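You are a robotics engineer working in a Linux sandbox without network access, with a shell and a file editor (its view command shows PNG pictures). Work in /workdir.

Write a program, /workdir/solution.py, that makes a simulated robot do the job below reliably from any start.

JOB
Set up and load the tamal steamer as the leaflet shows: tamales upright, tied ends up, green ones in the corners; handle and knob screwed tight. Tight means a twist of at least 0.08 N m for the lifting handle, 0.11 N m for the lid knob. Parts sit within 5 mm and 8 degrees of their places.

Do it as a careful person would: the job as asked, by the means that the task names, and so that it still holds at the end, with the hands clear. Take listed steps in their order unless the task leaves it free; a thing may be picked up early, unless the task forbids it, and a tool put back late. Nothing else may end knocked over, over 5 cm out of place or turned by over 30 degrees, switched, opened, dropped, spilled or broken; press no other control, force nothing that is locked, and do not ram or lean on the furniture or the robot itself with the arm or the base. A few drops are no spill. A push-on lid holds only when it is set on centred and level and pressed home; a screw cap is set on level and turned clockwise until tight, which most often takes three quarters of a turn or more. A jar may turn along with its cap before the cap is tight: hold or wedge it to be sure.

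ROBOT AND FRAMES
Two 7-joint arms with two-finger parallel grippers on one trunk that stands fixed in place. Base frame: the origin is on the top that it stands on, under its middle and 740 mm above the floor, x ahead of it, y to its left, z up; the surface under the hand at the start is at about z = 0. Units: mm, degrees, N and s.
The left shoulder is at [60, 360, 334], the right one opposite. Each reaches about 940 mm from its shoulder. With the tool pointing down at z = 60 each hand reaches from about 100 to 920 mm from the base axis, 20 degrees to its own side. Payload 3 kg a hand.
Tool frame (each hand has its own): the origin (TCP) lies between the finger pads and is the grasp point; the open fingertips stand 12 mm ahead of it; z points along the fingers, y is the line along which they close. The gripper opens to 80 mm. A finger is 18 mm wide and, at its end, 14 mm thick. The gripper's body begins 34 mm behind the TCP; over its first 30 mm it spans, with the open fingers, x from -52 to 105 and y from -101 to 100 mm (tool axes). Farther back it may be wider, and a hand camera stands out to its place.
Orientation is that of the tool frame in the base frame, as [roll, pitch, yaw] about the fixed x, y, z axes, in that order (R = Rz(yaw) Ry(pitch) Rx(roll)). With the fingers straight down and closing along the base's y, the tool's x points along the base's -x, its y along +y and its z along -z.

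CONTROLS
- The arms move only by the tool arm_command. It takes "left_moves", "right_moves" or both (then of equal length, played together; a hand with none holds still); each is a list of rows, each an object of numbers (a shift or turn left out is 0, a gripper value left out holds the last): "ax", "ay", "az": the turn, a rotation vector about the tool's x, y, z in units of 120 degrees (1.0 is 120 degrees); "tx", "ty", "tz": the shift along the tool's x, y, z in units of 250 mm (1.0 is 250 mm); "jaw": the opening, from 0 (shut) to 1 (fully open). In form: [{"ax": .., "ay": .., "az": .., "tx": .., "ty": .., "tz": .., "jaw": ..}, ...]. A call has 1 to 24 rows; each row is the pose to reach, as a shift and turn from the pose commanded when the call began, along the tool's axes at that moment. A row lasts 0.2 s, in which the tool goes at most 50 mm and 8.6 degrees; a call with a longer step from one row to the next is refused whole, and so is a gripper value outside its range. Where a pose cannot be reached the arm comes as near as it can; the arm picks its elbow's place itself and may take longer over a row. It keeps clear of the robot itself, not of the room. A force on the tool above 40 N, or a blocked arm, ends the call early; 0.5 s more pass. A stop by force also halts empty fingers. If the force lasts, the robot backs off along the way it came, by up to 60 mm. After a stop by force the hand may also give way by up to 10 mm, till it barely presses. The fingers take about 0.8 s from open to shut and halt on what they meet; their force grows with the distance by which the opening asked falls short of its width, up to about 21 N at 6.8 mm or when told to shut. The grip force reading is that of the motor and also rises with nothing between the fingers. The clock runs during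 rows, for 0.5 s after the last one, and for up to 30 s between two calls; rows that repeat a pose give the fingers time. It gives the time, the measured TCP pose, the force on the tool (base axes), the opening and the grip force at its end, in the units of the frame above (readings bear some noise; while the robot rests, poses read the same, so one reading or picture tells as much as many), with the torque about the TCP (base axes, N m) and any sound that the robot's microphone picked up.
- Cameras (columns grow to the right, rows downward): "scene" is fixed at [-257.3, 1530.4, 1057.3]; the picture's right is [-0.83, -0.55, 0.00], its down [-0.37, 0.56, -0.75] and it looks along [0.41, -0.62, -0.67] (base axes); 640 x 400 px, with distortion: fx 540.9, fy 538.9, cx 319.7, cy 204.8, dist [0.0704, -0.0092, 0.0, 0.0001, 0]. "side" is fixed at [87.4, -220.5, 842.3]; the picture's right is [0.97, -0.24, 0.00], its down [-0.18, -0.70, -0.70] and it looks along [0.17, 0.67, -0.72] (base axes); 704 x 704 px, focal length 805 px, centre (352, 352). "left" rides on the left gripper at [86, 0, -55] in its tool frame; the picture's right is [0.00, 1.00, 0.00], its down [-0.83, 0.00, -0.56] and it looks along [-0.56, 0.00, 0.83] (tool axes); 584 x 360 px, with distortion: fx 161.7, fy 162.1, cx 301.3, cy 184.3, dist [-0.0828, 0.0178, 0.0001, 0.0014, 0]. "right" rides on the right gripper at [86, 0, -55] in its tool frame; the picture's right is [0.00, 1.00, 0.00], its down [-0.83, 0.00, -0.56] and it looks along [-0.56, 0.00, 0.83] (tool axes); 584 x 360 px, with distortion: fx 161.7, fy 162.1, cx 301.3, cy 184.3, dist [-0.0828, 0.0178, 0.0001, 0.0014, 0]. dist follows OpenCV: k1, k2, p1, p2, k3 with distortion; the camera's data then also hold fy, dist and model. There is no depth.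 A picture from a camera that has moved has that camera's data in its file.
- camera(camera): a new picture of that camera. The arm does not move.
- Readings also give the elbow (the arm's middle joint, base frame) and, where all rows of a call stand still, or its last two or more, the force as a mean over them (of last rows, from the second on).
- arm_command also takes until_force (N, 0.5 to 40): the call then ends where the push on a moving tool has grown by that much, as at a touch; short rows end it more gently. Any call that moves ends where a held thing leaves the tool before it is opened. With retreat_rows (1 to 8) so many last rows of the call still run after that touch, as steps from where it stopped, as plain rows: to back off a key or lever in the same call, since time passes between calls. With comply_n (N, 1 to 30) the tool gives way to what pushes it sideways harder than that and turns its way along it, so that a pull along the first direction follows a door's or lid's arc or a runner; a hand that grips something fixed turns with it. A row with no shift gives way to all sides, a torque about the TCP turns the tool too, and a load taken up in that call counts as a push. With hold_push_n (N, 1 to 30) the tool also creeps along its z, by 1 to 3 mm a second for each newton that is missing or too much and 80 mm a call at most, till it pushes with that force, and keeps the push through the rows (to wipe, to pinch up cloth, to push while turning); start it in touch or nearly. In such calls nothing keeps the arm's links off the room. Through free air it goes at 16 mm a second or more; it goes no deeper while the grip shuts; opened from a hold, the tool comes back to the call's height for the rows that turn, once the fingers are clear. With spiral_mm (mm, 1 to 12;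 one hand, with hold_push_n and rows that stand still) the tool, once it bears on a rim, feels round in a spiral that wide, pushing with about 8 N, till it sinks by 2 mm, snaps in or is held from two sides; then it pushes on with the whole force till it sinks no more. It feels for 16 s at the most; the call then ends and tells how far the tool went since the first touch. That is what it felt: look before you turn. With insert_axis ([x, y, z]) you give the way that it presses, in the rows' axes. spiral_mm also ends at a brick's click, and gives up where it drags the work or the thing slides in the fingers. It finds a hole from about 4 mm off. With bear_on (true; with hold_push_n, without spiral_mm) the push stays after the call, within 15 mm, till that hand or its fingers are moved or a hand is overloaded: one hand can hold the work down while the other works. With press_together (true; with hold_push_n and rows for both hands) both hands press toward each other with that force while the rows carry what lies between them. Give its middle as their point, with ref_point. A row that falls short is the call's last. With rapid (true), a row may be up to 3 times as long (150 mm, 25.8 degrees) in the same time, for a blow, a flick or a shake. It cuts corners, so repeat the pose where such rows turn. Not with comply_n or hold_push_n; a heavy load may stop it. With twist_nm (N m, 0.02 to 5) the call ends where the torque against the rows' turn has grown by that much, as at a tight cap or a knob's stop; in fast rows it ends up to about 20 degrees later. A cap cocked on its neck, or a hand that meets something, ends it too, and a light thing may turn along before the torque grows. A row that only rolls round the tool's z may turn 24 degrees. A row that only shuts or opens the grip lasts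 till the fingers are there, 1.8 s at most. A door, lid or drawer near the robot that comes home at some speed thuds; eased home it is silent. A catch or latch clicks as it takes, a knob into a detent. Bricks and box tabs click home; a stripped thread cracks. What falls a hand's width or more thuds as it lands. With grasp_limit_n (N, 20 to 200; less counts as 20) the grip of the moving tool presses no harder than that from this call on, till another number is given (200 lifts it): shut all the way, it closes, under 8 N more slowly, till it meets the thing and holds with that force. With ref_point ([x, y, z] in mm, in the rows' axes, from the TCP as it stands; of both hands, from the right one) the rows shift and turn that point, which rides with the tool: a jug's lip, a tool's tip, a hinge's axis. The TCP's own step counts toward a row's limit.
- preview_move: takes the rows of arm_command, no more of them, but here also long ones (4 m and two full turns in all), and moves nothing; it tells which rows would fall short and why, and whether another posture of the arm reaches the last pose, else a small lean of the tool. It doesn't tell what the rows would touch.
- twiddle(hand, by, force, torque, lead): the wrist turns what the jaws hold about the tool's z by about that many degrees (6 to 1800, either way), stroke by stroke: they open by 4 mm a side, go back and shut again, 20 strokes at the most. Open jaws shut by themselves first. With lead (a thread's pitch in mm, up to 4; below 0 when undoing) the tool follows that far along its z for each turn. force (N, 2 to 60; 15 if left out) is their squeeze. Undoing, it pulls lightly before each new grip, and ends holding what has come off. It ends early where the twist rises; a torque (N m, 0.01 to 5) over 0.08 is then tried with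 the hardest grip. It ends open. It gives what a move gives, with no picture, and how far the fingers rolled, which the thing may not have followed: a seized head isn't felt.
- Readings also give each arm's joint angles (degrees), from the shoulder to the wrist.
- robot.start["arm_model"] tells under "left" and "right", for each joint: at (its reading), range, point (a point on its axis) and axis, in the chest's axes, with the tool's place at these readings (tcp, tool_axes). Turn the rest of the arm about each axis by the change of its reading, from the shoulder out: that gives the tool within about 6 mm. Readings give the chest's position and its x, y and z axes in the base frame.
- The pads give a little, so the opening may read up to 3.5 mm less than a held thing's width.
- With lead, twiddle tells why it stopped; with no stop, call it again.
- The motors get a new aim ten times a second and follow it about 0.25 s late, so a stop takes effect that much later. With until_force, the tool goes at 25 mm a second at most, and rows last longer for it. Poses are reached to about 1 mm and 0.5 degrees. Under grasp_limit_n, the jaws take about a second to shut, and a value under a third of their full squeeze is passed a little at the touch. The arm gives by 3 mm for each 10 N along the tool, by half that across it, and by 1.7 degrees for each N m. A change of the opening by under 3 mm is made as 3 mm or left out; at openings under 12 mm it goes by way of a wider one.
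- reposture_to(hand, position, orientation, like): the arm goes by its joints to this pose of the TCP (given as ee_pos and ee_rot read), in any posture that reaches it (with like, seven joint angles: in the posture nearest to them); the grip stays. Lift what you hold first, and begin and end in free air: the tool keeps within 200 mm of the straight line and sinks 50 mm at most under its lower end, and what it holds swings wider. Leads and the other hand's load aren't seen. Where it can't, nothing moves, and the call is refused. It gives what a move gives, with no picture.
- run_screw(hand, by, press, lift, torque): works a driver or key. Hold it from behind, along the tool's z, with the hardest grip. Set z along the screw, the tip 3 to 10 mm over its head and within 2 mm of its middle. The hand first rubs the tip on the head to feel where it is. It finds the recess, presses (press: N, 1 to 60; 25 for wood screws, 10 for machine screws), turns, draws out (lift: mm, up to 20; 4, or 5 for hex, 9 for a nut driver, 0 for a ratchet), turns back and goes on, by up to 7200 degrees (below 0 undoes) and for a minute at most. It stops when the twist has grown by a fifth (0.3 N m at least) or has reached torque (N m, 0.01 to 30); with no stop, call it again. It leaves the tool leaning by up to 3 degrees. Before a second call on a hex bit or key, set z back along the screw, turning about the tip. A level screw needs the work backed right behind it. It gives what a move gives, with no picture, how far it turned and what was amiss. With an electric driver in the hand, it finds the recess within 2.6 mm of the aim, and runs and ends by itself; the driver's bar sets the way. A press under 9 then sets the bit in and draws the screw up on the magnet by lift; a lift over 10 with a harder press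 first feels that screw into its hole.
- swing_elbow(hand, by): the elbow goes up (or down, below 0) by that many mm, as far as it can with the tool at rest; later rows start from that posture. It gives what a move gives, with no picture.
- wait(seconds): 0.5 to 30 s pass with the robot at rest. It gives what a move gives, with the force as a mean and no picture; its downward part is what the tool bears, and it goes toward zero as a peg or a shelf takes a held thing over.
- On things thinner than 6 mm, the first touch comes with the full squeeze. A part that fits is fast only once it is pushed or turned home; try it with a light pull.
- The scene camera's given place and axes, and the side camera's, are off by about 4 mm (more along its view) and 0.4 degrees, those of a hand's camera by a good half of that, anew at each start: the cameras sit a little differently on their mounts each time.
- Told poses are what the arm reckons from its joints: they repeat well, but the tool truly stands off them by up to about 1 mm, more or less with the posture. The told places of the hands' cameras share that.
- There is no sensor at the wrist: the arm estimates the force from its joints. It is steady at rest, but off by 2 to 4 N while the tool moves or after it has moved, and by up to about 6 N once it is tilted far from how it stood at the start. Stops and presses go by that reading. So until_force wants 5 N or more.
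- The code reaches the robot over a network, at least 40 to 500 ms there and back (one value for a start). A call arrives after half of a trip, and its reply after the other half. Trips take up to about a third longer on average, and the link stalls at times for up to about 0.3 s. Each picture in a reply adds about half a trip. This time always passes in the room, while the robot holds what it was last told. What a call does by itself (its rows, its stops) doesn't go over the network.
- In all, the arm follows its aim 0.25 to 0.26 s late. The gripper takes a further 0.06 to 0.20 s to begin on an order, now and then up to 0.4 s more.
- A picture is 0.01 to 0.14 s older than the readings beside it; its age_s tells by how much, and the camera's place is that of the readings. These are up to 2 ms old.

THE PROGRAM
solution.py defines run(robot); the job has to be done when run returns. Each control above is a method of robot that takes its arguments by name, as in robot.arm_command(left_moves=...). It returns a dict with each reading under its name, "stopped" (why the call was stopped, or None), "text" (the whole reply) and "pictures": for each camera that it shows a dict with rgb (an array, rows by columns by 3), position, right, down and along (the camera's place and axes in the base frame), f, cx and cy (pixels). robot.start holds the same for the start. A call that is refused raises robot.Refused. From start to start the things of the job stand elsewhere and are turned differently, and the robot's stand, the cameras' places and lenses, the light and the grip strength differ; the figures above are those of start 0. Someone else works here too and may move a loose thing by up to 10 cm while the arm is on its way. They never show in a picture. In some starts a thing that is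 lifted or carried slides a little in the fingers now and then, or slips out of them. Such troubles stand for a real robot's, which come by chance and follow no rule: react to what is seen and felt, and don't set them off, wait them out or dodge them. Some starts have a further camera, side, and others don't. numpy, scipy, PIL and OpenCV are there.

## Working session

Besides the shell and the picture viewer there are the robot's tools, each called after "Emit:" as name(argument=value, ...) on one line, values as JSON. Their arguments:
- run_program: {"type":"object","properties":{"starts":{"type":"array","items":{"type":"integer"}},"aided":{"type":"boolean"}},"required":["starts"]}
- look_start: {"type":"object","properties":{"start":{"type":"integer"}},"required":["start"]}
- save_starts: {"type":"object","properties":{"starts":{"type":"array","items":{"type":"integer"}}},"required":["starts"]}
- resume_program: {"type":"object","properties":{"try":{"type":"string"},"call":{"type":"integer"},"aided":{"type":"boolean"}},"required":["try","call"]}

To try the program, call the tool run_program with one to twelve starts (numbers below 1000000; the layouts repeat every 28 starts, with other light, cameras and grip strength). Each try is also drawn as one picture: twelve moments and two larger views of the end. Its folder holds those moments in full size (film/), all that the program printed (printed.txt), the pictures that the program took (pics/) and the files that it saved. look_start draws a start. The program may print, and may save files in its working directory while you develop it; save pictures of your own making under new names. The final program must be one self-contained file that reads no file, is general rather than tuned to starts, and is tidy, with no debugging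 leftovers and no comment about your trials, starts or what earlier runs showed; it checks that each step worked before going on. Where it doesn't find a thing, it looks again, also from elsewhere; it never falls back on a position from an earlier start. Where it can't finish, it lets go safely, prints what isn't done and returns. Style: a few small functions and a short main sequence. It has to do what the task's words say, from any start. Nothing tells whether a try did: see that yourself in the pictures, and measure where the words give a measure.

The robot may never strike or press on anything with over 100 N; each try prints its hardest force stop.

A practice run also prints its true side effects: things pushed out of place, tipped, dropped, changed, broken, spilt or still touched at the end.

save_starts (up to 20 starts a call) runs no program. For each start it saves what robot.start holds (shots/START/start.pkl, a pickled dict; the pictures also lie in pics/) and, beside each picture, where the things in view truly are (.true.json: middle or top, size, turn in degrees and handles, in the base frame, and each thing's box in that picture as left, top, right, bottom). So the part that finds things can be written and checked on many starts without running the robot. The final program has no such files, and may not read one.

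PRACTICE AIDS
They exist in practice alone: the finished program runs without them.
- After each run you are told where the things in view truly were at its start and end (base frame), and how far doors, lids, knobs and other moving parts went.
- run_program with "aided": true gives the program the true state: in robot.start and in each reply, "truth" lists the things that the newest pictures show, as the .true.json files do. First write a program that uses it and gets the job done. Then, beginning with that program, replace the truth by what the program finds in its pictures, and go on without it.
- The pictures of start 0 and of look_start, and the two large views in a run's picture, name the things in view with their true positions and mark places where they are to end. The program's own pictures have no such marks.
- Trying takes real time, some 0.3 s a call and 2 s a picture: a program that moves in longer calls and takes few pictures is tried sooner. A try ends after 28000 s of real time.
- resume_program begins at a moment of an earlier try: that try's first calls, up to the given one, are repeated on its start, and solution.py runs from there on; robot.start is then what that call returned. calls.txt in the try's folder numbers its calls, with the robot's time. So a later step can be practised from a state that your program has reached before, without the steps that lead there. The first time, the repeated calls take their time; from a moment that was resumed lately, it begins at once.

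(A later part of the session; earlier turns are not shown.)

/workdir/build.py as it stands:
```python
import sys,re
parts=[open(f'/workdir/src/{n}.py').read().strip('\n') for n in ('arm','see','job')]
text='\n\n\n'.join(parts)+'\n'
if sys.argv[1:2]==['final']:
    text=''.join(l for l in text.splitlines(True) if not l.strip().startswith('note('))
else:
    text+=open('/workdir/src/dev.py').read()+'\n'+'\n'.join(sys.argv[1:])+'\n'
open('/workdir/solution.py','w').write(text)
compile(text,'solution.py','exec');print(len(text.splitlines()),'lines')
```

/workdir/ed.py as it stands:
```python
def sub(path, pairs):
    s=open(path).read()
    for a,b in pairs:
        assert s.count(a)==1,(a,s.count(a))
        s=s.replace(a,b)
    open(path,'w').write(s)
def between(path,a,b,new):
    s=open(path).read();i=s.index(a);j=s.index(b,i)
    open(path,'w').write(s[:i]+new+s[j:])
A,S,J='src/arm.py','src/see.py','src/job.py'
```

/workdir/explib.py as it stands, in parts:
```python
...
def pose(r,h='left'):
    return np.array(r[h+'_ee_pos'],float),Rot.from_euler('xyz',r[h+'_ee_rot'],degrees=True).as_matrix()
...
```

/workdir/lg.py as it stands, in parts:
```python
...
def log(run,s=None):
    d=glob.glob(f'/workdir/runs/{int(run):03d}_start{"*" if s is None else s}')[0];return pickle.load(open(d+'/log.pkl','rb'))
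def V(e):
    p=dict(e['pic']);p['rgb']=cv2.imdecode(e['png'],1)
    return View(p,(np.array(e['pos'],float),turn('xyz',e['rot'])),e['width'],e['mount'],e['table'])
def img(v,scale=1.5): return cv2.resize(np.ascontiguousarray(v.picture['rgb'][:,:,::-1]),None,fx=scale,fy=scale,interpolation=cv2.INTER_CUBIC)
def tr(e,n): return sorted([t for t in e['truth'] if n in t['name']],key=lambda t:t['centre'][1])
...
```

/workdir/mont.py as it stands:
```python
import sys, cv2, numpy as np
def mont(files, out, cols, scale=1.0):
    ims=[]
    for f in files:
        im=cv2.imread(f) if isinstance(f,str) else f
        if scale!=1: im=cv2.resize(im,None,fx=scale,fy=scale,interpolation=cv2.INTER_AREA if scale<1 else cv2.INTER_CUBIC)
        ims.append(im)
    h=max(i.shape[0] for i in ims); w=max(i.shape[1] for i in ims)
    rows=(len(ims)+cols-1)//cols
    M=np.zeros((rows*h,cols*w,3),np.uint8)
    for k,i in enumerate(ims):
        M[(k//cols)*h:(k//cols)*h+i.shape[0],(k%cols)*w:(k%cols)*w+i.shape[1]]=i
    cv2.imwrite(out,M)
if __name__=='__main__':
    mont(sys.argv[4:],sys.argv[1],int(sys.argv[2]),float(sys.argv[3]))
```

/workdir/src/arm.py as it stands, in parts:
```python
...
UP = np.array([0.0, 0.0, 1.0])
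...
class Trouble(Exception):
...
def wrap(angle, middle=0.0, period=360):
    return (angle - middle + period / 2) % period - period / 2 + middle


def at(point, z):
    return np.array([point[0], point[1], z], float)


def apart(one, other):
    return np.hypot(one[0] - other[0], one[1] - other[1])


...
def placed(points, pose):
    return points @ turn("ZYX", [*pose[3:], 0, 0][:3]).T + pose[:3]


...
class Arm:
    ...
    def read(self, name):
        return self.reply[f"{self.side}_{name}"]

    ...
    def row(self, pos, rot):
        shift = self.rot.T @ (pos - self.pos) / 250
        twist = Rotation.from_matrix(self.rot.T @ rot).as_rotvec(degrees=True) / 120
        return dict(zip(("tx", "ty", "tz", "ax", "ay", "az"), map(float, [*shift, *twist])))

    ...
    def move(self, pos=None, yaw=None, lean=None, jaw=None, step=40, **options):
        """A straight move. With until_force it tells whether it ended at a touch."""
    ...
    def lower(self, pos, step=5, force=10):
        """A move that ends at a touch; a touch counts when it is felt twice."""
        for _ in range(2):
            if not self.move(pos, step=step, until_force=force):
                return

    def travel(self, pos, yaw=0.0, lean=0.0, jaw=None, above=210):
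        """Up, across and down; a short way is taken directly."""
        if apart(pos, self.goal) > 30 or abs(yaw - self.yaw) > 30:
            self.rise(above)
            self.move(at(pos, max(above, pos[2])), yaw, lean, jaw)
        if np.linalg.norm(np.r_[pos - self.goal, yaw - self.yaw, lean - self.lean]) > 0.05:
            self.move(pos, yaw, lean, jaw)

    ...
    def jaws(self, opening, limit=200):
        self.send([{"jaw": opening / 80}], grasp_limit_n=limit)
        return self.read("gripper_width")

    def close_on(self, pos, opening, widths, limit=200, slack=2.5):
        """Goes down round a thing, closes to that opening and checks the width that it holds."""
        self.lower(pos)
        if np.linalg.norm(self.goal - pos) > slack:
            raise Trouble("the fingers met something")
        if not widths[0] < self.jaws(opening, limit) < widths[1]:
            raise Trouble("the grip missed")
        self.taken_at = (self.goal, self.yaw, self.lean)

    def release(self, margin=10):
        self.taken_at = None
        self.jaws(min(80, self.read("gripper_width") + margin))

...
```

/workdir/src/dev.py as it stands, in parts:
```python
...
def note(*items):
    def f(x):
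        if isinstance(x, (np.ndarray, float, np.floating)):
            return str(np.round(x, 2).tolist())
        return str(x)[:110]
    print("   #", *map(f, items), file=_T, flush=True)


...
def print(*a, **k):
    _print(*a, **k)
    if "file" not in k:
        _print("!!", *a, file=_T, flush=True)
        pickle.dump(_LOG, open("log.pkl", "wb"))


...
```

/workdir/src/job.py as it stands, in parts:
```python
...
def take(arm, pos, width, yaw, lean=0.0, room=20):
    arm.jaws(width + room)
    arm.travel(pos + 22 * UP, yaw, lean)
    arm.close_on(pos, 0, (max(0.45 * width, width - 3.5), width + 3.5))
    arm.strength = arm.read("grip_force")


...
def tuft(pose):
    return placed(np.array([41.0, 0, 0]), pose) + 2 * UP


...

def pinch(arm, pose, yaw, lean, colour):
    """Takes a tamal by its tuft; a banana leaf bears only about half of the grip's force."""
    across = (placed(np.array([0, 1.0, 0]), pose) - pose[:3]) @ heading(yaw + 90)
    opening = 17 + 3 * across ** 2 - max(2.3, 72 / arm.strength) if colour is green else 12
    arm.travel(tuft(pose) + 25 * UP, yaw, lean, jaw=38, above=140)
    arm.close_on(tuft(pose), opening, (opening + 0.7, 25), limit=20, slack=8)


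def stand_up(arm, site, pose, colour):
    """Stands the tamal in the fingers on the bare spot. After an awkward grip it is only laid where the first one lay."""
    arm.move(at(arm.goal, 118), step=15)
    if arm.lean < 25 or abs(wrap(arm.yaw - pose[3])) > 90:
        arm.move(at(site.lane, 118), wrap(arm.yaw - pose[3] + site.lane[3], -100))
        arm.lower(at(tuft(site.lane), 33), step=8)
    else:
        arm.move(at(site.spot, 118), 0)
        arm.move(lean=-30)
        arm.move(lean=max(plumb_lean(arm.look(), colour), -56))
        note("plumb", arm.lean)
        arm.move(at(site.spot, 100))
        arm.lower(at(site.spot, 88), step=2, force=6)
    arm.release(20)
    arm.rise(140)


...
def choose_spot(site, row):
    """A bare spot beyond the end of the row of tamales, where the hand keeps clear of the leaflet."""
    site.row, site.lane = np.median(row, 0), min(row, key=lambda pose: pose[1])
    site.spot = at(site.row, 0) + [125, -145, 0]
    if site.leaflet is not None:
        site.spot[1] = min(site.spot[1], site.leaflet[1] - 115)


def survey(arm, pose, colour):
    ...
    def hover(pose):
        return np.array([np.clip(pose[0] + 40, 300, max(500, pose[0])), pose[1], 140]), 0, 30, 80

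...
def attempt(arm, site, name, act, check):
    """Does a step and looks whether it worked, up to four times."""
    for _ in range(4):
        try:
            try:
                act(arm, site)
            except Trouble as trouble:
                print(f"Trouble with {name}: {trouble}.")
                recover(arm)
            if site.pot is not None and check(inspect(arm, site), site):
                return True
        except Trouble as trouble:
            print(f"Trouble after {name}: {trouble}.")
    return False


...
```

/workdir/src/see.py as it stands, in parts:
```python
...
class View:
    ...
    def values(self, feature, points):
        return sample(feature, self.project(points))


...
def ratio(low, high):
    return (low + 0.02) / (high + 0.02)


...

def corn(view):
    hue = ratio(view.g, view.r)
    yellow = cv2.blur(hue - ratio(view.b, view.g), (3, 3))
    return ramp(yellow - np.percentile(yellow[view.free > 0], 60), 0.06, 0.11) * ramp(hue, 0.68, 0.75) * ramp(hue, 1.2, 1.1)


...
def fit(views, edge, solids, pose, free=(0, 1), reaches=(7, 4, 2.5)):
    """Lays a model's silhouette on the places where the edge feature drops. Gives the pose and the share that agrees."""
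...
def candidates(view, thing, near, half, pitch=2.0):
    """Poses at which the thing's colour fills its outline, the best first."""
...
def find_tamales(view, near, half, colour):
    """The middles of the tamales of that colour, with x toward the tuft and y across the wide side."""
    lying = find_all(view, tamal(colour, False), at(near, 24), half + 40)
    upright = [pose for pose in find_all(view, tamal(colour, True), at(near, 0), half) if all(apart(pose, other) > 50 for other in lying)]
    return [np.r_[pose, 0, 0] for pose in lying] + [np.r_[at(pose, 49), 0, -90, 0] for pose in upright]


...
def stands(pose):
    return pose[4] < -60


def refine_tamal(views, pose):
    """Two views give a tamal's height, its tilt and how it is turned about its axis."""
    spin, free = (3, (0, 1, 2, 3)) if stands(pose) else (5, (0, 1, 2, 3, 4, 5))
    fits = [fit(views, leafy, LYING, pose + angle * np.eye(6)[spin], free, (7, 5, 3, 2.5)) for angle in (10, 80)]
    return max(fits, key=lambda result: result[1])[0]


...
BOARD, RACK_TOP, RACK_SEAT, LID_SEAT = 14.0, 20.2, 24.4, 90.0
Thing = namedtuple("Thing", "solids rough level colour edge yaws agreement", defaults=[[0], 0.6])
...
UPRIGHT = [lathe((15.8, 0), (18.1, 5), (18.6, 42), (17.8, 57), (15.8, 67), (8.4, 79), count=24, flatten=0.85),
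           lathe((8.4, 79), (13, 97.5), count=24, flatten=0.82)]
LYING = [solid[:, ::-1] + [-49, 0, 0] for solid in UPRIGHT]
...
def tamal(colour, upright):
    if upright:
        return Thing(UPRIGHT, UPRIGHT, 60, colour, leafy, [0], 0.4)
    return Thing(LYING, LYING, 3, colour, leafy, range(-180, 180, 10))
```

```bash
cd /workdir && python3 - <<'E'
from ed import *
between(J,'def pinch(','def stand_up(','''def pinch(arm, pose, yaw, lean, colour):
    """Takes a tamal by its tuft. A banana leaf bears only about half of the grip's force, so its width is felt out."""
    arm.travel(tuft(pose) + 25 * UP, yaw, lean, jaw=38, above=140)
    arm.reach_round(tuft(pose), slack=8)
    squeeze, width = max(2.3, 72 / arm.strength), 20 if colour is green else 16
    for _ in range(3):
        opening, width = width - squeeze, arm.jaws(width - squeeze, limit=20)
        note("pinch", opening, width, arm.read("grip_force"))
        if opening + 0.6 * squeeze < width < 25:
            return arm.hold()
        arm.jaws(28)
    raise Trouble("the grip missed")


''')
sub(J,[('''    return placed(np.array([41.0, 0, 0]), pose) + 2 * UP
''','''    """The grasp point at the tied end, high enough for the fingertips to clear what the tamal lies on."""
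    point = placed(np.array([41.0, 0, 0]), pose)
    return at(point, max(point[2] + 2, 17 + BOARD * (point[2] > 22)))
'''),
('arm.move(at(site.spot, 118), 0)','arm.move(at(site.spot, 118), -90)'),
('''    site.spot = at(site.row, 0) + [125, -145, 0]
''','''    site.spot = np.array([max(site.row[0] + 115, 525), site.lane[1] - 75, 0])
'''),
('site.leaflet[1] - 115)','site.leaflet[1] - 165)'),
('''    arm.close_on(pos, 0, (max(0.45 * width, width - 3.5), width + 3.5))
    arm.strength = arm.read("grip_force")
''','''    arm.reach_round(pos)
    if not max(0.45 * width, width - 3.5) < arm.jaws(0) < width + 3.5:
        raise Trouble("the grip missed")
    arm.hold()
    arm.strength = arm.read("grip_force")
''')])
between(A,'    def close_on(','    def release(','''    def reach_round(self, pos, slack=2.5):
        """Goes down with the open fingers on either side of a thing."""
        self.lower(pos)
        if np.linalg.norm(self.goal - pos) > slack:
            raise Trouble("the fingers met something")

    def hold(self):
        self.taken_at = (self.goal, self.yaw, self.lean)

''')
E
python3 build.py; cat > sm.sh <<'E'
#!/bin/bash
# sm.sh RUN : troubles with context
for d in /workdir/runs/$(printf %03d $1)_start*; do echo "--- $(basename $d)"; grep -B${2:-1} '^!! [TN]' $d/trace.txt | grep -v "^--" | sed 's/the commanded pose.*//; s/(left hand)//; s/the force on the tool changed by as much as was asked/touch/' | cut -c1-190; grep "passed its limit" $d/trace.txt | cut -c1-110; done
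E
chmod +x sm.sh
```

```text
1115 lines
```

Emit:
run_program(starts=[27,21,8,0], aided=true)

```text
start 27: the program ran to its end; ended at 1198 s after 670 calls; force stops 0; side effects: none; picture: runs/045_start27/film.png
truly, at the start (base frame, mm): tamal steamer pot middle [335.0, 550.0, 49.0], turned -91.0 degrees; steaming rack middle [281.0, 959.0, 25.0], turned -113.0 degrees; silver divider middle [340.0, 734.0, 33.0], turned 0.0 degrees; red divider middle [340.0, 802.0, 33.0], turned 0.0 degrees; silver divider middle [340.0, 700.0, 33.0], turned 0.0 degrees; red divider middle [340.0, 768.0, 33.0], turned 0.0 degrees; banana-leaf tamal middle [353.0, 377.0, 28.0], turned -97.0 degrees; banana-leaf tamal middle [348.0, 312.0, 28.0], turned -92.0 degrees; banana-leaf tamal middle [343.0, 239.0, 28.0], turned -95.0 degrees; banana-leaf tamal middle [338.0, 174.0, 28.0], turned -90.0 degrees; corn-husk tamal middle [219.0, 392.0, 28.0], turned -91.0 degrees; corn-husk tamal middle [213.0, 318.0, 28.0], turned -96.0 degrees; corn-husk tamal middle [208.0, 251.0, 28.0], turned -93.0 degrees; corn-husk tamal middle [202.0, 177.0, 28.0], turned -98.0 degrees; domed steamer lid middle [534.0, 882.0, 34.0], turned -89.0 degrees; lifting handle middle [195.0, 780.0, 39.0], turned -90.0 degrees
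truly, at the end (base frame, mm): tamal steamer pot middle [335.0, 550.0, 49.0], turned -91.0 degrees; steaming rack middle [335.0, 551.0, 29.0], turned -154.0 degrees; silver divider middle [312.0, 550.0, 51.0], turned 89.0 degrees; red divider middle [336.0, 573.0, 51.0], turned -1.0 degrees; silver divider middle [359.0, 549.0, 51.0], turned 89.0 degrees; red divider middle [336.0, 526.0, 51.0], turned -1.0 degrees; banana-leaf tamal middle [378.0, 503.0, 73.0], turned -87.0 degrees; banana-leaf tamal middle [287.0, 504.0, 73.0], turned -90.0 degrees; banana-leaf tamal middle [381.0, 594.0, 73.0], turned -88.0 degrees; banana-leaf tamal middle [289.0, 595.0, 73.0], turned -86.0 degrees; corn-husk tamal middle [382.0, 548.0, 73.0], turned -88.0 degrees; corn-husk tamal middle [334.0, 499.0, 73.0], turned -1.0 degrees; corn-husk tamal middle [338.0, 595.0, 73.0], turned 8.0 degrees; corn-husk tamal middle [285.0, 551.0, 73.0], turned -86.0 degrees; domed steamer lid middle [336.0, 550.0, 124.0], turned -117.0 degrees; lifting handle middle [335.0, 551.0, 81.0], turned -99.0 degrees
Trouble with a corn tamal: it slipped out of the fingers.
The steamer is set up and loaded.

start 21: the program ran to its end; ended at 477 s after 239 calls; force stops 0; side effects: none; picture: runs/045_start21/film.png
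truly, at the start (base frame, mm): tamal steamer pot middle [291.0, 535.0, 49.0], turned -89.0 degrees; steaming rack middle [331.0, 966.0, 25.0], turned -100.0 degrees; silver divider middle [340.0, 734.0, 33.0], turned 0.0 degrees; red divider middle [340.0, 802.0, 33.0], turned 0.0 degrees; silver divider middle [340.0, 700.0, 33.0], turned 0.0 degrees; red divider middle [340.0, 768.0, 33.0], turned 0.0 degrees; banana-leaf tamal middle [402.0, 365.0, 28.0], turned -88.0 degrees; banana-leaf tamal middle [407.0, 300.0, 28.0], turned -83.0 degrees; banana-leaf tamal middle [414.0, 227.0, 28.0], turned -86.0 degrees; banana-leaf tamal middle [419.0, 162.0, 28.0], turned -81.0 degrees; corn-husk tamal middle [267.0, 359.0, 28.0], turned -82.0 degrees; corn-husk tamal middle [273.0, 285.0, 28.0], turned -87.0 degrees; corn-husk tamal middle [279.0, 218.0, 28.0], turned -84.0 degrees; corn-husk tamal middle [285.0, 144.0, 28.0], turned -89.0 degrees; domed steamer lid middle [535.0, 902.0, 34.0], turned -88.0 degrees; lifting handle middle [195.0, 780.0, 39.0], turned -90.0 degrees
truly, at the end (base frame, mm): tamal steamer pot middle [291.0, 534.0, 49.0], turned -89.0 degrees; steaming rack middle [291.0, 535.0, 29.0], turned -163.0 degrees; silver divider middle [268.0, 535.0, 51.0], turned 91.0 degrees; red divider middle [293.0, 654.0, 2.0], turned -2.0 degrees; silver divider middle [315.0, 535.0, 51.0], turned 91.0 degrees; red divider middle [292.0, 511.0, 51.0], turned 1.0 degrees; banana-leaf tamal middle [402.0, 365.0, 28.0], turned -88.0 degrees; banana-leaf tamal middle [407.0, 300.0, 28.0], turned -83.0 degrees; banana-leaf tamal middle [414.0, 227.0, 28.0], turned -86.0 degrees; banana-leaf tamal middle [419.0, 162.0, 28.0], turned -81.0 degrees; corn-husk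 tamal middle [267.0, 359.0, 28.0], turned -82.0 degrees; corn-husk tamal middle [273.0, 285.0, 28.0], turned -87.0 degrees; corn-husk tamal middle [279.0, 218.0, 28.0], turned -84.0 degrees; corn-husk tamal middle [285.0, 144.0, 28.0], turned -89.0 degrees; domed steamer lid middle [535.0, 902.0, 34.0], turned -88.0 degrees; lifting handle middle [291.0, 535.0, 81.0], turned -114.0 degrees
Trouble with the rack: it slipped out of the fingers.
Trouble with a red divider: it slipped out of the fingers.
Trouble with a red divider: the divider is not in its stand.
Trouble with a red divider: the divider is not in its stand.
Trouble with a red divider: the divider is not in its stand.
Not done: a red divider, a green tamal, a green tamal, a green tamal, a green tamal, a corn tamal, a corn tamal, a corn tamal, a corn tamal, the lid, the knob, tightening the knob

start 8: the program ran to its end; ended at 1409 s after 825 calls; force stops 0; side effects: none; picture: runs/045_start8/film.png
truly, at the start (base frame, mm): tamal steamer pot middle [369.0, 535.0, 49.0], turned -85.0 degrees; steaming rack middle [259.0, 922.0, 25.0], turned -102.0 degrees; silver divider middle [340.0, 734.0, 33.0], turned 0.0 degrees; red divider middle [340.0, 802.0, 33.0], turned 0.0 degrees; silver divider middle [340.0, 700.0, 33.0], turned 0.0 degrees; red divider middle [340.0, 768.0, 33.0], turned 0.0 degrees; banana-leaf tamal middle [384.0, 357.0, 28.0], turned -83.0 degrees; banana-leaf tamal middle [395.0, 292.0, 28.0], turned -78.0 degrees; banana-leaf tamal middle [408.0, 220.0, 28.0], turned -81.0 degrees; banana-leaf tamal middle [419.0, 156.0, 28.0], turned -76.0 degrees; corn-husk tamal middle [250.0, 338.0, 28.0], turned -77.0 degrees; corn-husk tamal middle [263.0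, 265.0, 28.0], turned -82.0 degrees; corn-husk tamal middle [275.0, 199.0, 28.0], turned -79.0 degrees; corn-husk tamal middle [287.0, 126.0, 28.0], turned -84.0 degrees; domed steamer lid middle [519.0, 949.0, 34.0], turned -102.0 degrees; lifting handle middle [195.0, 780.0, 39.0], turned -90.0 degrees
truly, at the end (base frame, mm): tamal steamer pot middle [370.0, 536.0, 49.0], turned -85.0 degrees; steaming rack middle [371.0, 537.0, 29.0], turned 111.0 degrees; silver divider middle [346.0, 534.0, 51.0], turned 95.0 degrees; red divider middle [368.0, 559.0, 51.0], turned 5.0 degrees; silver divider middle [393.0, 538.0, 51.0], turned 95.0 degrees; red divider middle [372.0, 512.0, 51.0], turned 5.0 degrees; banana-leaf tamal middle [419.0, 493.0, 73.0], turned -79.0 degrees; banana-leaf tamal middle [326.0, 485.0, 73.0], turned -84.0 degrees; banana-leaf tamal middle [412.0, 582.0, 73.0], turned -81.0 degrees; banana-leaf tamal middle [321.0, 576.0, 73.0], turned -79.0 degrees; corn-husk tamal middle [417.0, 540.0, 73.0], turned -77.0 degrees; corn-husk tamal middle [376.0, 488.0, 73.0], turned 10.0 degrees; corn-husk tamal middle [367.0, 585.0, 73.0], turned 10.0 degrees; corn-husk tamal middle [322.0, 531.0, 73.0], turned -75.0 degrees; domed steamer lid middle [370.0, 537.0, 124.0], turned -134.0 degrees; lifting handle middle [371.0, 537.0, 81.0], turned 152.0 degrees
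Trouble with a green tamal: it slipped out of the fingers.
Trouble with a green tamal: it slipped out of the fingers.
Trouble with a corn tamal: it was lost from sight.
Trouble with a corn tamal: it was lost from sight.
Trouble with a corn tamal: it was lost from sight.
Trouble with a corn tamal: it was lost from sight.
Trouble with a corn tamal: it was lost from sight.
Trouble with a corn tamal: it was lost from sight.
Trouble with a corn tamal: it was lost from sight.
Trouble with a corn tamal: it was lost from sight.
Trouble with a corn tamal: it was lost from sight.
The steamer is set up and loaded.

start 0: the program ran to its end; ended at 1243 s after 704 calls; force stops 0; side effects: none; picture: runs/045_start0/film.png
truly, at the start (base frame, mm): tamal steamer pot middle [358.0, 552.0, 49.0], turned -101.0 degrees; steaming rack middle [178.0, 944.0, 25.0], turned -111.0 degrees; silver divider middle [340.0, 734.0, 33.0], turned 0.0 degrees; red divider middle [340.0, 802.0, 33.0], turned 0.0 degrees; silver divider middle [340.0, 700.0, 33.0], turned 0.0 degrees; red divider middle [340.0, 768.0, 33.0], turned 0.0 degrees; banana-leaf tamal middle [378.0, 365.0, 28.0], turned -93.0 degrees; banana-leaf tamal middle [379.0, 300.0, 28.0], turned -88.0 degrees; banana-leaf tamal middle [380.0, 227.0, 28.0], turned -91.0 degrees; banana-leaf tamal middle [380.0, 161.0, 28.0], turned -86.0 degrees; corn-husk tamal middle [243.0, 369.0, 28.0], turned -87.0 degrees; corn-husk tamal middle [244.0, 295.0, 28.0], turned -92.0 degrees; corn-husk tamal middle [245.0, 228.0, 28.0], turned -89.0 degrees; corn-husk tamal middle [245.0, 153.0, 28.0], turned -94.0 degrees; domed steamer lid middle [491.0, 951.0, 34.0], turned -107.0 degrees; lifting handle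 middle [195.0, 780.0, 39.0], turned -90.0 degrees
truly, at the end (base frame, mm): tamal steamer pot middle [359.0, 552.0, 49.0], turned -101.0 degrees; steaming rack middle [359.0, 553.0, 29.0], turned 40.0 degrees; silver divider middle [336.0, 559.0, 51.0], turned 79.0 degrees; red divider middle [364.0, 577.0, 51.0], turned -12.0 degrees; silver divider middle [382.0, 549.0, 51.0], turned 79.0 degrees; red divider middle [355.0, 530.0, 51.0], turned -12.0 degrees; banana-leaf tamal middle [395.0, 499.0, 73.0], turned -95.0 degrees; banana-leaf tamal middle [306.0, 518.0, 73.0], turned -98.0 degrees; banana-leaf tamal middle [414.0, 588.0, 73.0], turned -93.0 degrees; banana-leaf tamal middle [326.0, 605.0, 73.0], turned -96.0 degrees; corn-husk tamal middle [407.0, 543.0, 73.0], turned -94.0 degrees; corn-husk tamal middle [351.0, 506.0, 73.0], turned -7.0 degrees; corn-husk tamal middle [369.0, 599.0, 73.0], turned -8.0 degrees; corn-husk tamal middle [313.0, 562.0, 73.0], turned -97.0 degrees; domed steamer lid middle [359.0, 552.0, 124.0], turned -104.0 degrees; lifting handle middle [359.0, 553.0, 81.0], turned 92.0 degrees
Trouble with the rack: it slipped out of the fingers.
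Trouble with a corn tamal: it was lost from sight.
The steamer is set up and loaded.
```

```bash
cd /workdir && ./sm.sh 45
```

```text
--- 045_start0
61 l travel<seat n4 178.7,943.5,166.1 y-0 l0 F 0.5,0.4,-0.7 T -0.1 w 0.0 16.2 q -48,24,-32,117,18,44,-90 stopped in row 3 : the held thing left the tool; 
!! Trouble with the rack: it slipped out of the fingers.
   # close None
!! Trouble with a corn tamal: it was lost from sight.
   # knob [359.7, 553.28, 149.0, 0.0]
!! The steamer is set up and loaded.
--- 045_start21
63 l travel<seat n4 330.2,965.1,166.6 y0 l-0 F -0.1,-0.4,2.2 T 0.08 w 0.0 31.7 q -42,34,-27,100,19,50,-77 stopped in row 3 : the held thing left the tool; 
!! Trouble with the rack: it slipped out of the fingers.
425 l travel<seat n7 333.3,591.8,209.8 y1 l-0 F -1.7,0.4,0.8 T 0.03 w 0.0 31.8 q -42,-22,1,162,1,40,-40 heard: thud stopped in row 7 : the held thing left the tool; 
!! Trouble with a red divider: it slipped out of the fingers.
   # plate None
!! Trouble with a red divider: the divider is not in its stand.
   # plate None
!! Trouble with a red divider: the divider is not in its stand.
   # plate None
!! Trouble with a red divider: the divider is not in its stand.
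   # ridge [0.07, 0.03] [0.0, 0.01, 0.01] -5
!! Not done: a red divider, a green tamal, a green tamal, a green tamal, a green tamal, a corn tamal, a corn tamal, a corn tamal, a corn tamal, the lid, the knob, tightening the knob
--- 045_start27
751 l stand_up<take_upright_tamal n6 249.5,246.4,88.0 y-4 l30 F 2.0,-1.4,0.3 T -0.05 w 13.2 0.0 q 4,-5,23,168,18,46,6 stopped in row 4 : the held thing left the tool; 
!! Trouble with a corn tamal: it slipped out of the fingers.
   # knob [336.6, 549.49, 149.0, 0.0]
!! The steamer is set up and loaded.
--- 045_start8
378 l stand_up<take_upright_tamal n6 460.8,164.9,112.1 y14 l30 F 0.8,0.1,-0.6 T -0.38 w 17.5 0.0 q -14,21,34,130,6,58,31 stopped in row 6 : the held thing left the tool; 
!! Trouble with a green tamal: it slipped out of the fingers.
646 l stand_up<take_upright_tamal n6 414.6,325.4,87.3 y-31 l30 F 1.3,0.1,0.7 T -0.18 w 17.2 0.1 q -5,12,14,144,-16,54,-8 stopped in row 4 : the held thing left the tool; 
!! Trouble with a green tamal: it slipped out of the fingers.
   # close None
!! Trouble with a corn tamal: it was lost from sight.
   # close None
!! Trouble with a corn tamal: it was lost from sight.
   # close None
!! Trouble with a corn tamal: it was lost from sight.
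   # close None
!! Trouble with a corn tamal: it was lost from sight.
   # close None
!! Trouble with a corn tamal: it was lost from sight.
   # close None
!! Trouble with a corn tamal: it was lost from sight.
   # close None
!! Trouble with a corn tamal: it was lost from sight.
   # close None
!! Trouble with a corn tamal: it was lost from sight.
   # close None
!! Trouble with a corn tamal: it was lost from sight.
   # knob [370.79, 537.44, 149.0, 0.0]
!! The steamer is set up and loaded.
```

```bash
cd /workdir && grep -B4 "close None" runs/045_start8/trace.txt | egrep "look|close" | awk '{printf "%s | ", $0} /None/{print ""}' | sed 's/[0-9]* l travel<close_in n[0-9]*//g; s/F [^|]*//g' | cut -c1-200; grep -B4 "close None" runs/045_start0/trace.txt | cut -c1-100
```

```text
 499.4,79.3,140.2 y-0 l30 |    look 85 |    # close None | 
   look 88 |    # close [521.05, 75.07, 49.0, 0.0, -90.0, 0.0] |  521.0,74.6,140.7 y-0 l30 |    look 89 |    # close None | 
   look 92 |    # close [523.12, 75.81, 49.0, 0.0, -90.0, 0.0] |  523.2,76.1,139.5 y0 l30 |    look 93 |    # close None | 
 499.4,79.6,140.2 y-0 l30 |    look 104 |    # close None | 
   look 107 |    # close [521.1, 83.79, 49.0, 0.0, -90.0, 0.0] |  521.2,84.0,141.0 y-0 l30 |    look 108 |    # close None | 
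920 l travel<look_down n12 519.9,260.3,266.7 y0 l34 |    look 110 |  526.3,81.9,139.8 y-0 l30 |    look 111 |    # close None | 
 499.0,79.6,139.7 y-0 l30 |    look 122 |    # close None | 
 500.8,79.0,140.5 y0 l30 |    look 136 |    # close None | 
   look 139 |    # close [522.01, 81.78, 49.0, 0.0, -90.0, 0.0] |  522.3,82.3,139.8 y0 l30 |    look 140 |    # close None | 
875 l jaws<release n1 525.0,86.7,91.0 y-90 l-56 F 1.3,2.6,-0.3 T -0.39 w 41.8 0.1 q -48,60,66,137,26
876 l stand_up<take_upright_tamal n2 524.8,86.9,140.0 y-90 l-56 F 1.4,1.8,-0.6 T -0.46 w 41.8 0.0 q 
880 l travel<close_in n17 500.1,85.7,139.8 y0 l30 F 0.3,0.2,0.0 T -0.19 w 79.9 0.0 q 30,25,-2,111,15
   look 90
   # close None
```

```bash
cd /workdir && python3 - <<'E'
from lg import *
ims=[]
for s,k in [(8,85),(8,89),(8,104),(0,90)]:
    e=log(45,s)[k];v=V(e);t=min(tr(e,'corn'),key=lambda t:apart(t['centre'],(525,80)));print(t['centre'],t['yaw'],t['tilt'])
    a=img(v,2)[120:520,400:820];m=cv2.resize(np.uint8(255*corn(v)),None,fx=2,fy=2)[120:520,400:820]
    ims+=[a,cv2.cvtColor(m,cv2.COLOR_GRAY2BGR)]
    th=tamal(corn,True)
    for g in candidates(v,th,np.array([500,80,0.]),110):
        p,ag=fit([v],th.edge,th.solids,g);print('  ',g,p,ag,[v.values(corn(v), placed((so + so.mean(0)) / 2, p)).mean() for so in th.solids])
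mont(ims,'v/a.png',4)
E
```

```text
[525.0, 75.0, 49.0] 180.0 0
   [514.  74.   0.   0.] [518.73  74.96   0.     0.  ] 0.32978723404255317 [np.float32(1.0), np.float32(0.9991805)]
[525.0, 75.0, 49.0] 180.0 0
   [518.  72.   0.   0.] [520.59  74.99   0.     0.  ] 0.36585365853658536 [np.float32(1.0), np.float32(1.0)]
[524.0, 83.0, 49.0] 180.0 0
   [512.  80.   0.   0.] [516.17  82.92   0.     0.  ] 0.29347826086956524 [np.float32(1.0), np.float32(1.0)]
[524.0, 90.0, 49.0] -180.0 0
   [514.  88.   0.   0.] [517.6   90.15   0.     0.  ] 0.4329896907216495 [np.float32(1.0), np.float32(0.99320936)]
```

View /workdir/v/a.png

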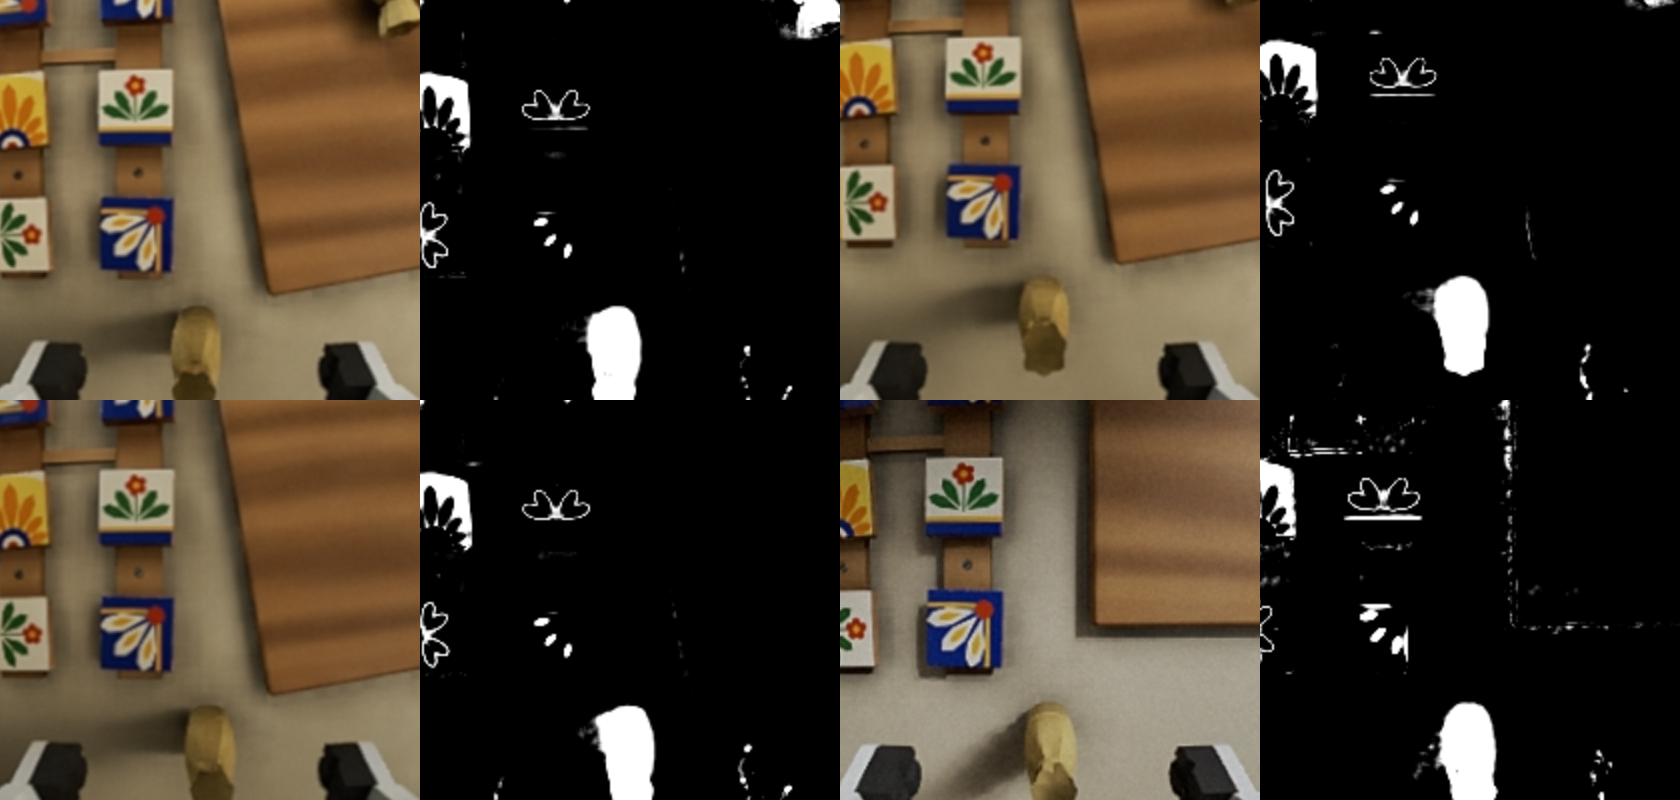

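```bash
cd /workdir && nproc && cat > c7.py <<'E'
from lg import *
from multiprocessing import Pool
def yellow(view): return (view.g-view.b)/(view.g+0.1)-0.6*(view.r-view.g)/(view.r+0.1)
def yellow2(view): return ratio(view.g,view.r)-ratio(view.b,view.g)
def hue3(view): return (2*view.g-view.r-view.b)/(view.g+0.15)
F=dict(leafy=leafy,y2=yellow2,h3=hue3)
def job(a):
    run,s=a;L=log(run,s);R=[]
    for i,e in enumerate(L):
        if e['tag'] not in('close_in','survey') or 'tamal' not in e['step']: continue
        col,name=(green,'banana') if 'green' in e['step'] else (corn,'corn')
        T=[t for t in tr(e,name) if t['centre'][2]<60]
        if not T: continue
        t=min(T,key=lambda t:apart(t['centre'],np.array(e['pos'])+[-40,70*(e['tag']=='survey'),0]));v=V(e);up=t['tilt']<20
        for k,f in F.items():
            if up: p,ag=fit([v],f,UPRIGHT,[t['centre'][0]-4,t['centre'][1]+1,0,t['yaw']+90+15],(0,1,3))
            else: p,ag=fit([v],f,LYING,[t['centre'][0]-2,t['centre'][1]+1,24+4,t['yaw']+90+4],(0,1,3))
            R.append((name,up,k,ag,p[0]-t['centre'][0],p[1]-t['centre'][1]))
    return R
if __name__=='__main__':
    R=sum(Pool(6).map(job,[(43,2),(43,7),(45,0),(45,8),(45,27)]),[])
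    for name in('banana','corn'):
        for up in(False,True):
            for k in F:
                a=np.array([r[3:] for r in R if r[:3]==(name,up,k)]);print(name,up,k,len(a),np.percentile(a[:,0],(0,10,50)),a[:,1:].mean(0),a[:,1:].std(0),abs(a[:,1:]).max(0))
E
python3 c7.py
```

```text
2
banana False leafy 53 [0.95 0.97 1.  ] [0.21 0.29] [0.97 1.03] [2.14 2.15]
banana False y2 53 [0.68 0.8  0.89] [0.08 0.35] [1.   1.08] [2.18 2.29]
banana False h3 53 [0.8  0.89 0.93] [0.16 0.14] [0.98 1.07] [1.9  2.53]
banana True leafy 68 [0.65 0.82 0.89] [-0.4   0.02] [0.86 1.43] [2.03 3.15]
banana True y2 68 [0.73 0.83 0.88] [-0.06  0.17] [0.76 1.61] [1.92 4.03]
banana True h3 68 [0.77 0.82 0.88] [-0.13  0.13] [0.79 1.59] [1.6  4.06]
corn False leafy 76 [0.85 0.9  0.96] [ 0.1  -0.05] [0.92 1.06] [1.98 3.  ]
corn False y2 76 [0.81 0.84 0.89] [ 0.46 -0.26] [0.83 0.95] [2.17 2.62]
corn False h3 76 [0.85 0.88 0.94] [ 0.33 -0.19] [0.84 0.94] [2.2  2.81]
corn True leafy 73 [0.45 0.56 0.73] [-0.32 -0.1 ] [1.11 1.28] [2.52 3.38]
corn True y2 73 [0.57 0.69 0.78] [-0.59 -0.2 ] [1.06 1.55] [2.32 3.87]
corn True h3 73 [0.5  0.66 0.79] [-0.49 -0.17] [1.09 1.45] [2.29 3.64]
```

```bash
cd /workdir && python3 - <<'E'
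from ed import *
sub(S,[('''def corn(view):
    hue = ratio(view.g, view.r)
    yellow = cv2.blur(hue - ratio(view.b, view.g), (3, 3))
''','''def yellowish(view):
    return ratio(view.g, view.r) - ratio(view.b, view.g)


def corn(view):
    hue, yellow = ratio(view.g, view.r), cv2.blur(yellowish(view), (3, 3))
'''),
('Thing(UPRIGHT, UPRIGHT, 60, colour, leafy, [0], 0.4)','Thing(UPRIGHT, UPRIGHT, 60, colour, yellowish, [20, 70], 0.4)'),
('''    spin, free = (3, (0, 1, 2, 3)) if stands(pose) else (5, (0, 1, 2, 3, 4, 5))
    fits = [fit(views, leafy, LYING''','''    spin, free, edge = (3, (0, 1, 2, 3), yellowish) if stands(pose) else (5, (0, 1, 2, 3, 4, 5), leafy)
    fits = [fit(views, edge, LYING'''),
])
sub(J,[('max(500, pose[0]))','max(500, pose[0] + 20))')])
E
cat > c8.py <<'E'
from lg import *
from multiprocessing import Pool
def job(a):
    run,s=a;L=log(run,s);R=[]
    for i,e in enumerate(L):
        if e['tag'] not in('close_in','look_down') or 'tamal' not in e['step'] or abs(e['rot'][2])<150 or e['pos'][1]>450: continue
        col,name=(green,'banana') if 'green' in e['step'] else (corn,'corn')
        T=[t for t in tr(e,name) if t['centre'][2]<60];v=V(e)
        near=np.array(e['pos'],float)+[-40,0,0]
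        if not T: continue
        t=min(T,key=lambda t:apart(t['centre'],near))
        F=find_tamales(v,near,110 if e['tag']=='close_in' else 330,col)
        want=[t] if e['tag']=='close_in' else T
        miss=[(t['centre'],t['tilt']) for t in want if not any(apart(p,t['centre'])<9 and stands(p)==(t['tilt']<20) for p in F)]
        false=[p.round() for p in F if not any(apart(p,t['centre'])<9 and stands(p)==(t['tilt']<20) for t in T) and p[1]<450]
        if miss or false: print(run,s,i,e['tag'],'miss',miss,'false',false,flush=True)
        if e['tag']=='close_in' and t['tilt']<20 and L[i+1]['tag']=='survey':
            p=min(F,key=partial(apart,t['centre']),default=None)
            if p is not None:
                p=refine_tamal([v,V(L[i+1])],p);R.append(np.r_[p[:3]-t['centre'],wrap(p[3]-t['yaw']-90,0,180)])
    return R
if __name__=='__main__':
    R=np.array(sum(Pool(2).map(job,[(43,7),(45,0),(45,8),(45,27)]),[]));print(len(R),R.mean(0),R.std(0),abs(R).max(0))
E
time python3 c8.py
```

```text
43 7 76 look_down miss [] false [array([264., 363.,  49.,   0., -90.,   0.])]
45 8 87 look_down miss [] false [array([310., 337.,  49.,   0., -90.,   0.])]
45 8 95 look_down miss [([525.0, 75.0, 49.0], 0)] false [array([521.,  93.,  49.,   0., -90.,   0.])]
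45 27 65 look_down miss [([202.0, 177.0, 28.0], 90)] false [array([193., 173.,  24., -11.,   0.,   0.]), array([248., 182.,  49.,   0., -90.,   0.])]
45 8 106 look_down miss [([524.0, 83.0, 49.0], 0)] false [array([526.,  92.,  49.,   0., -90.,   0.])]
45 27 78 look_down miss [] false [array([261., 378.,  49.,   0., -90.,   0.])]
45 8 124 look_down miss [([525.0, 85.0, 49.0], 0)] false [array([524.,  99.,  49.,   0., -90.,   0.])]
45 8 129 look_down miss [] false [array([303., 338.,  49.,   0., -90.,   0.])]
32 [-0.18 -0.   -1.05 -4.19] [1.09 1.68 0.84 9.16] [ 2.35  3.18  3.15 25.53]
real	0m49.104s
user	1m32.596s
sys	0m0.971s
```

```bash
cd /workdir && python3 - <<'E'
from ed import *
sub(S,[('all(apart(pose, other) > 50 for other in lying)','all(apart(pose, other) > 65 for other in lying)')])
sub(J,[('up to four times."""\n    for _ in range(4):','up to six times."""\n    for _ in range(6):')])
E
python3 build.py; cat > endcheck.py <<'E'
E
```

```text
1118 lines
```

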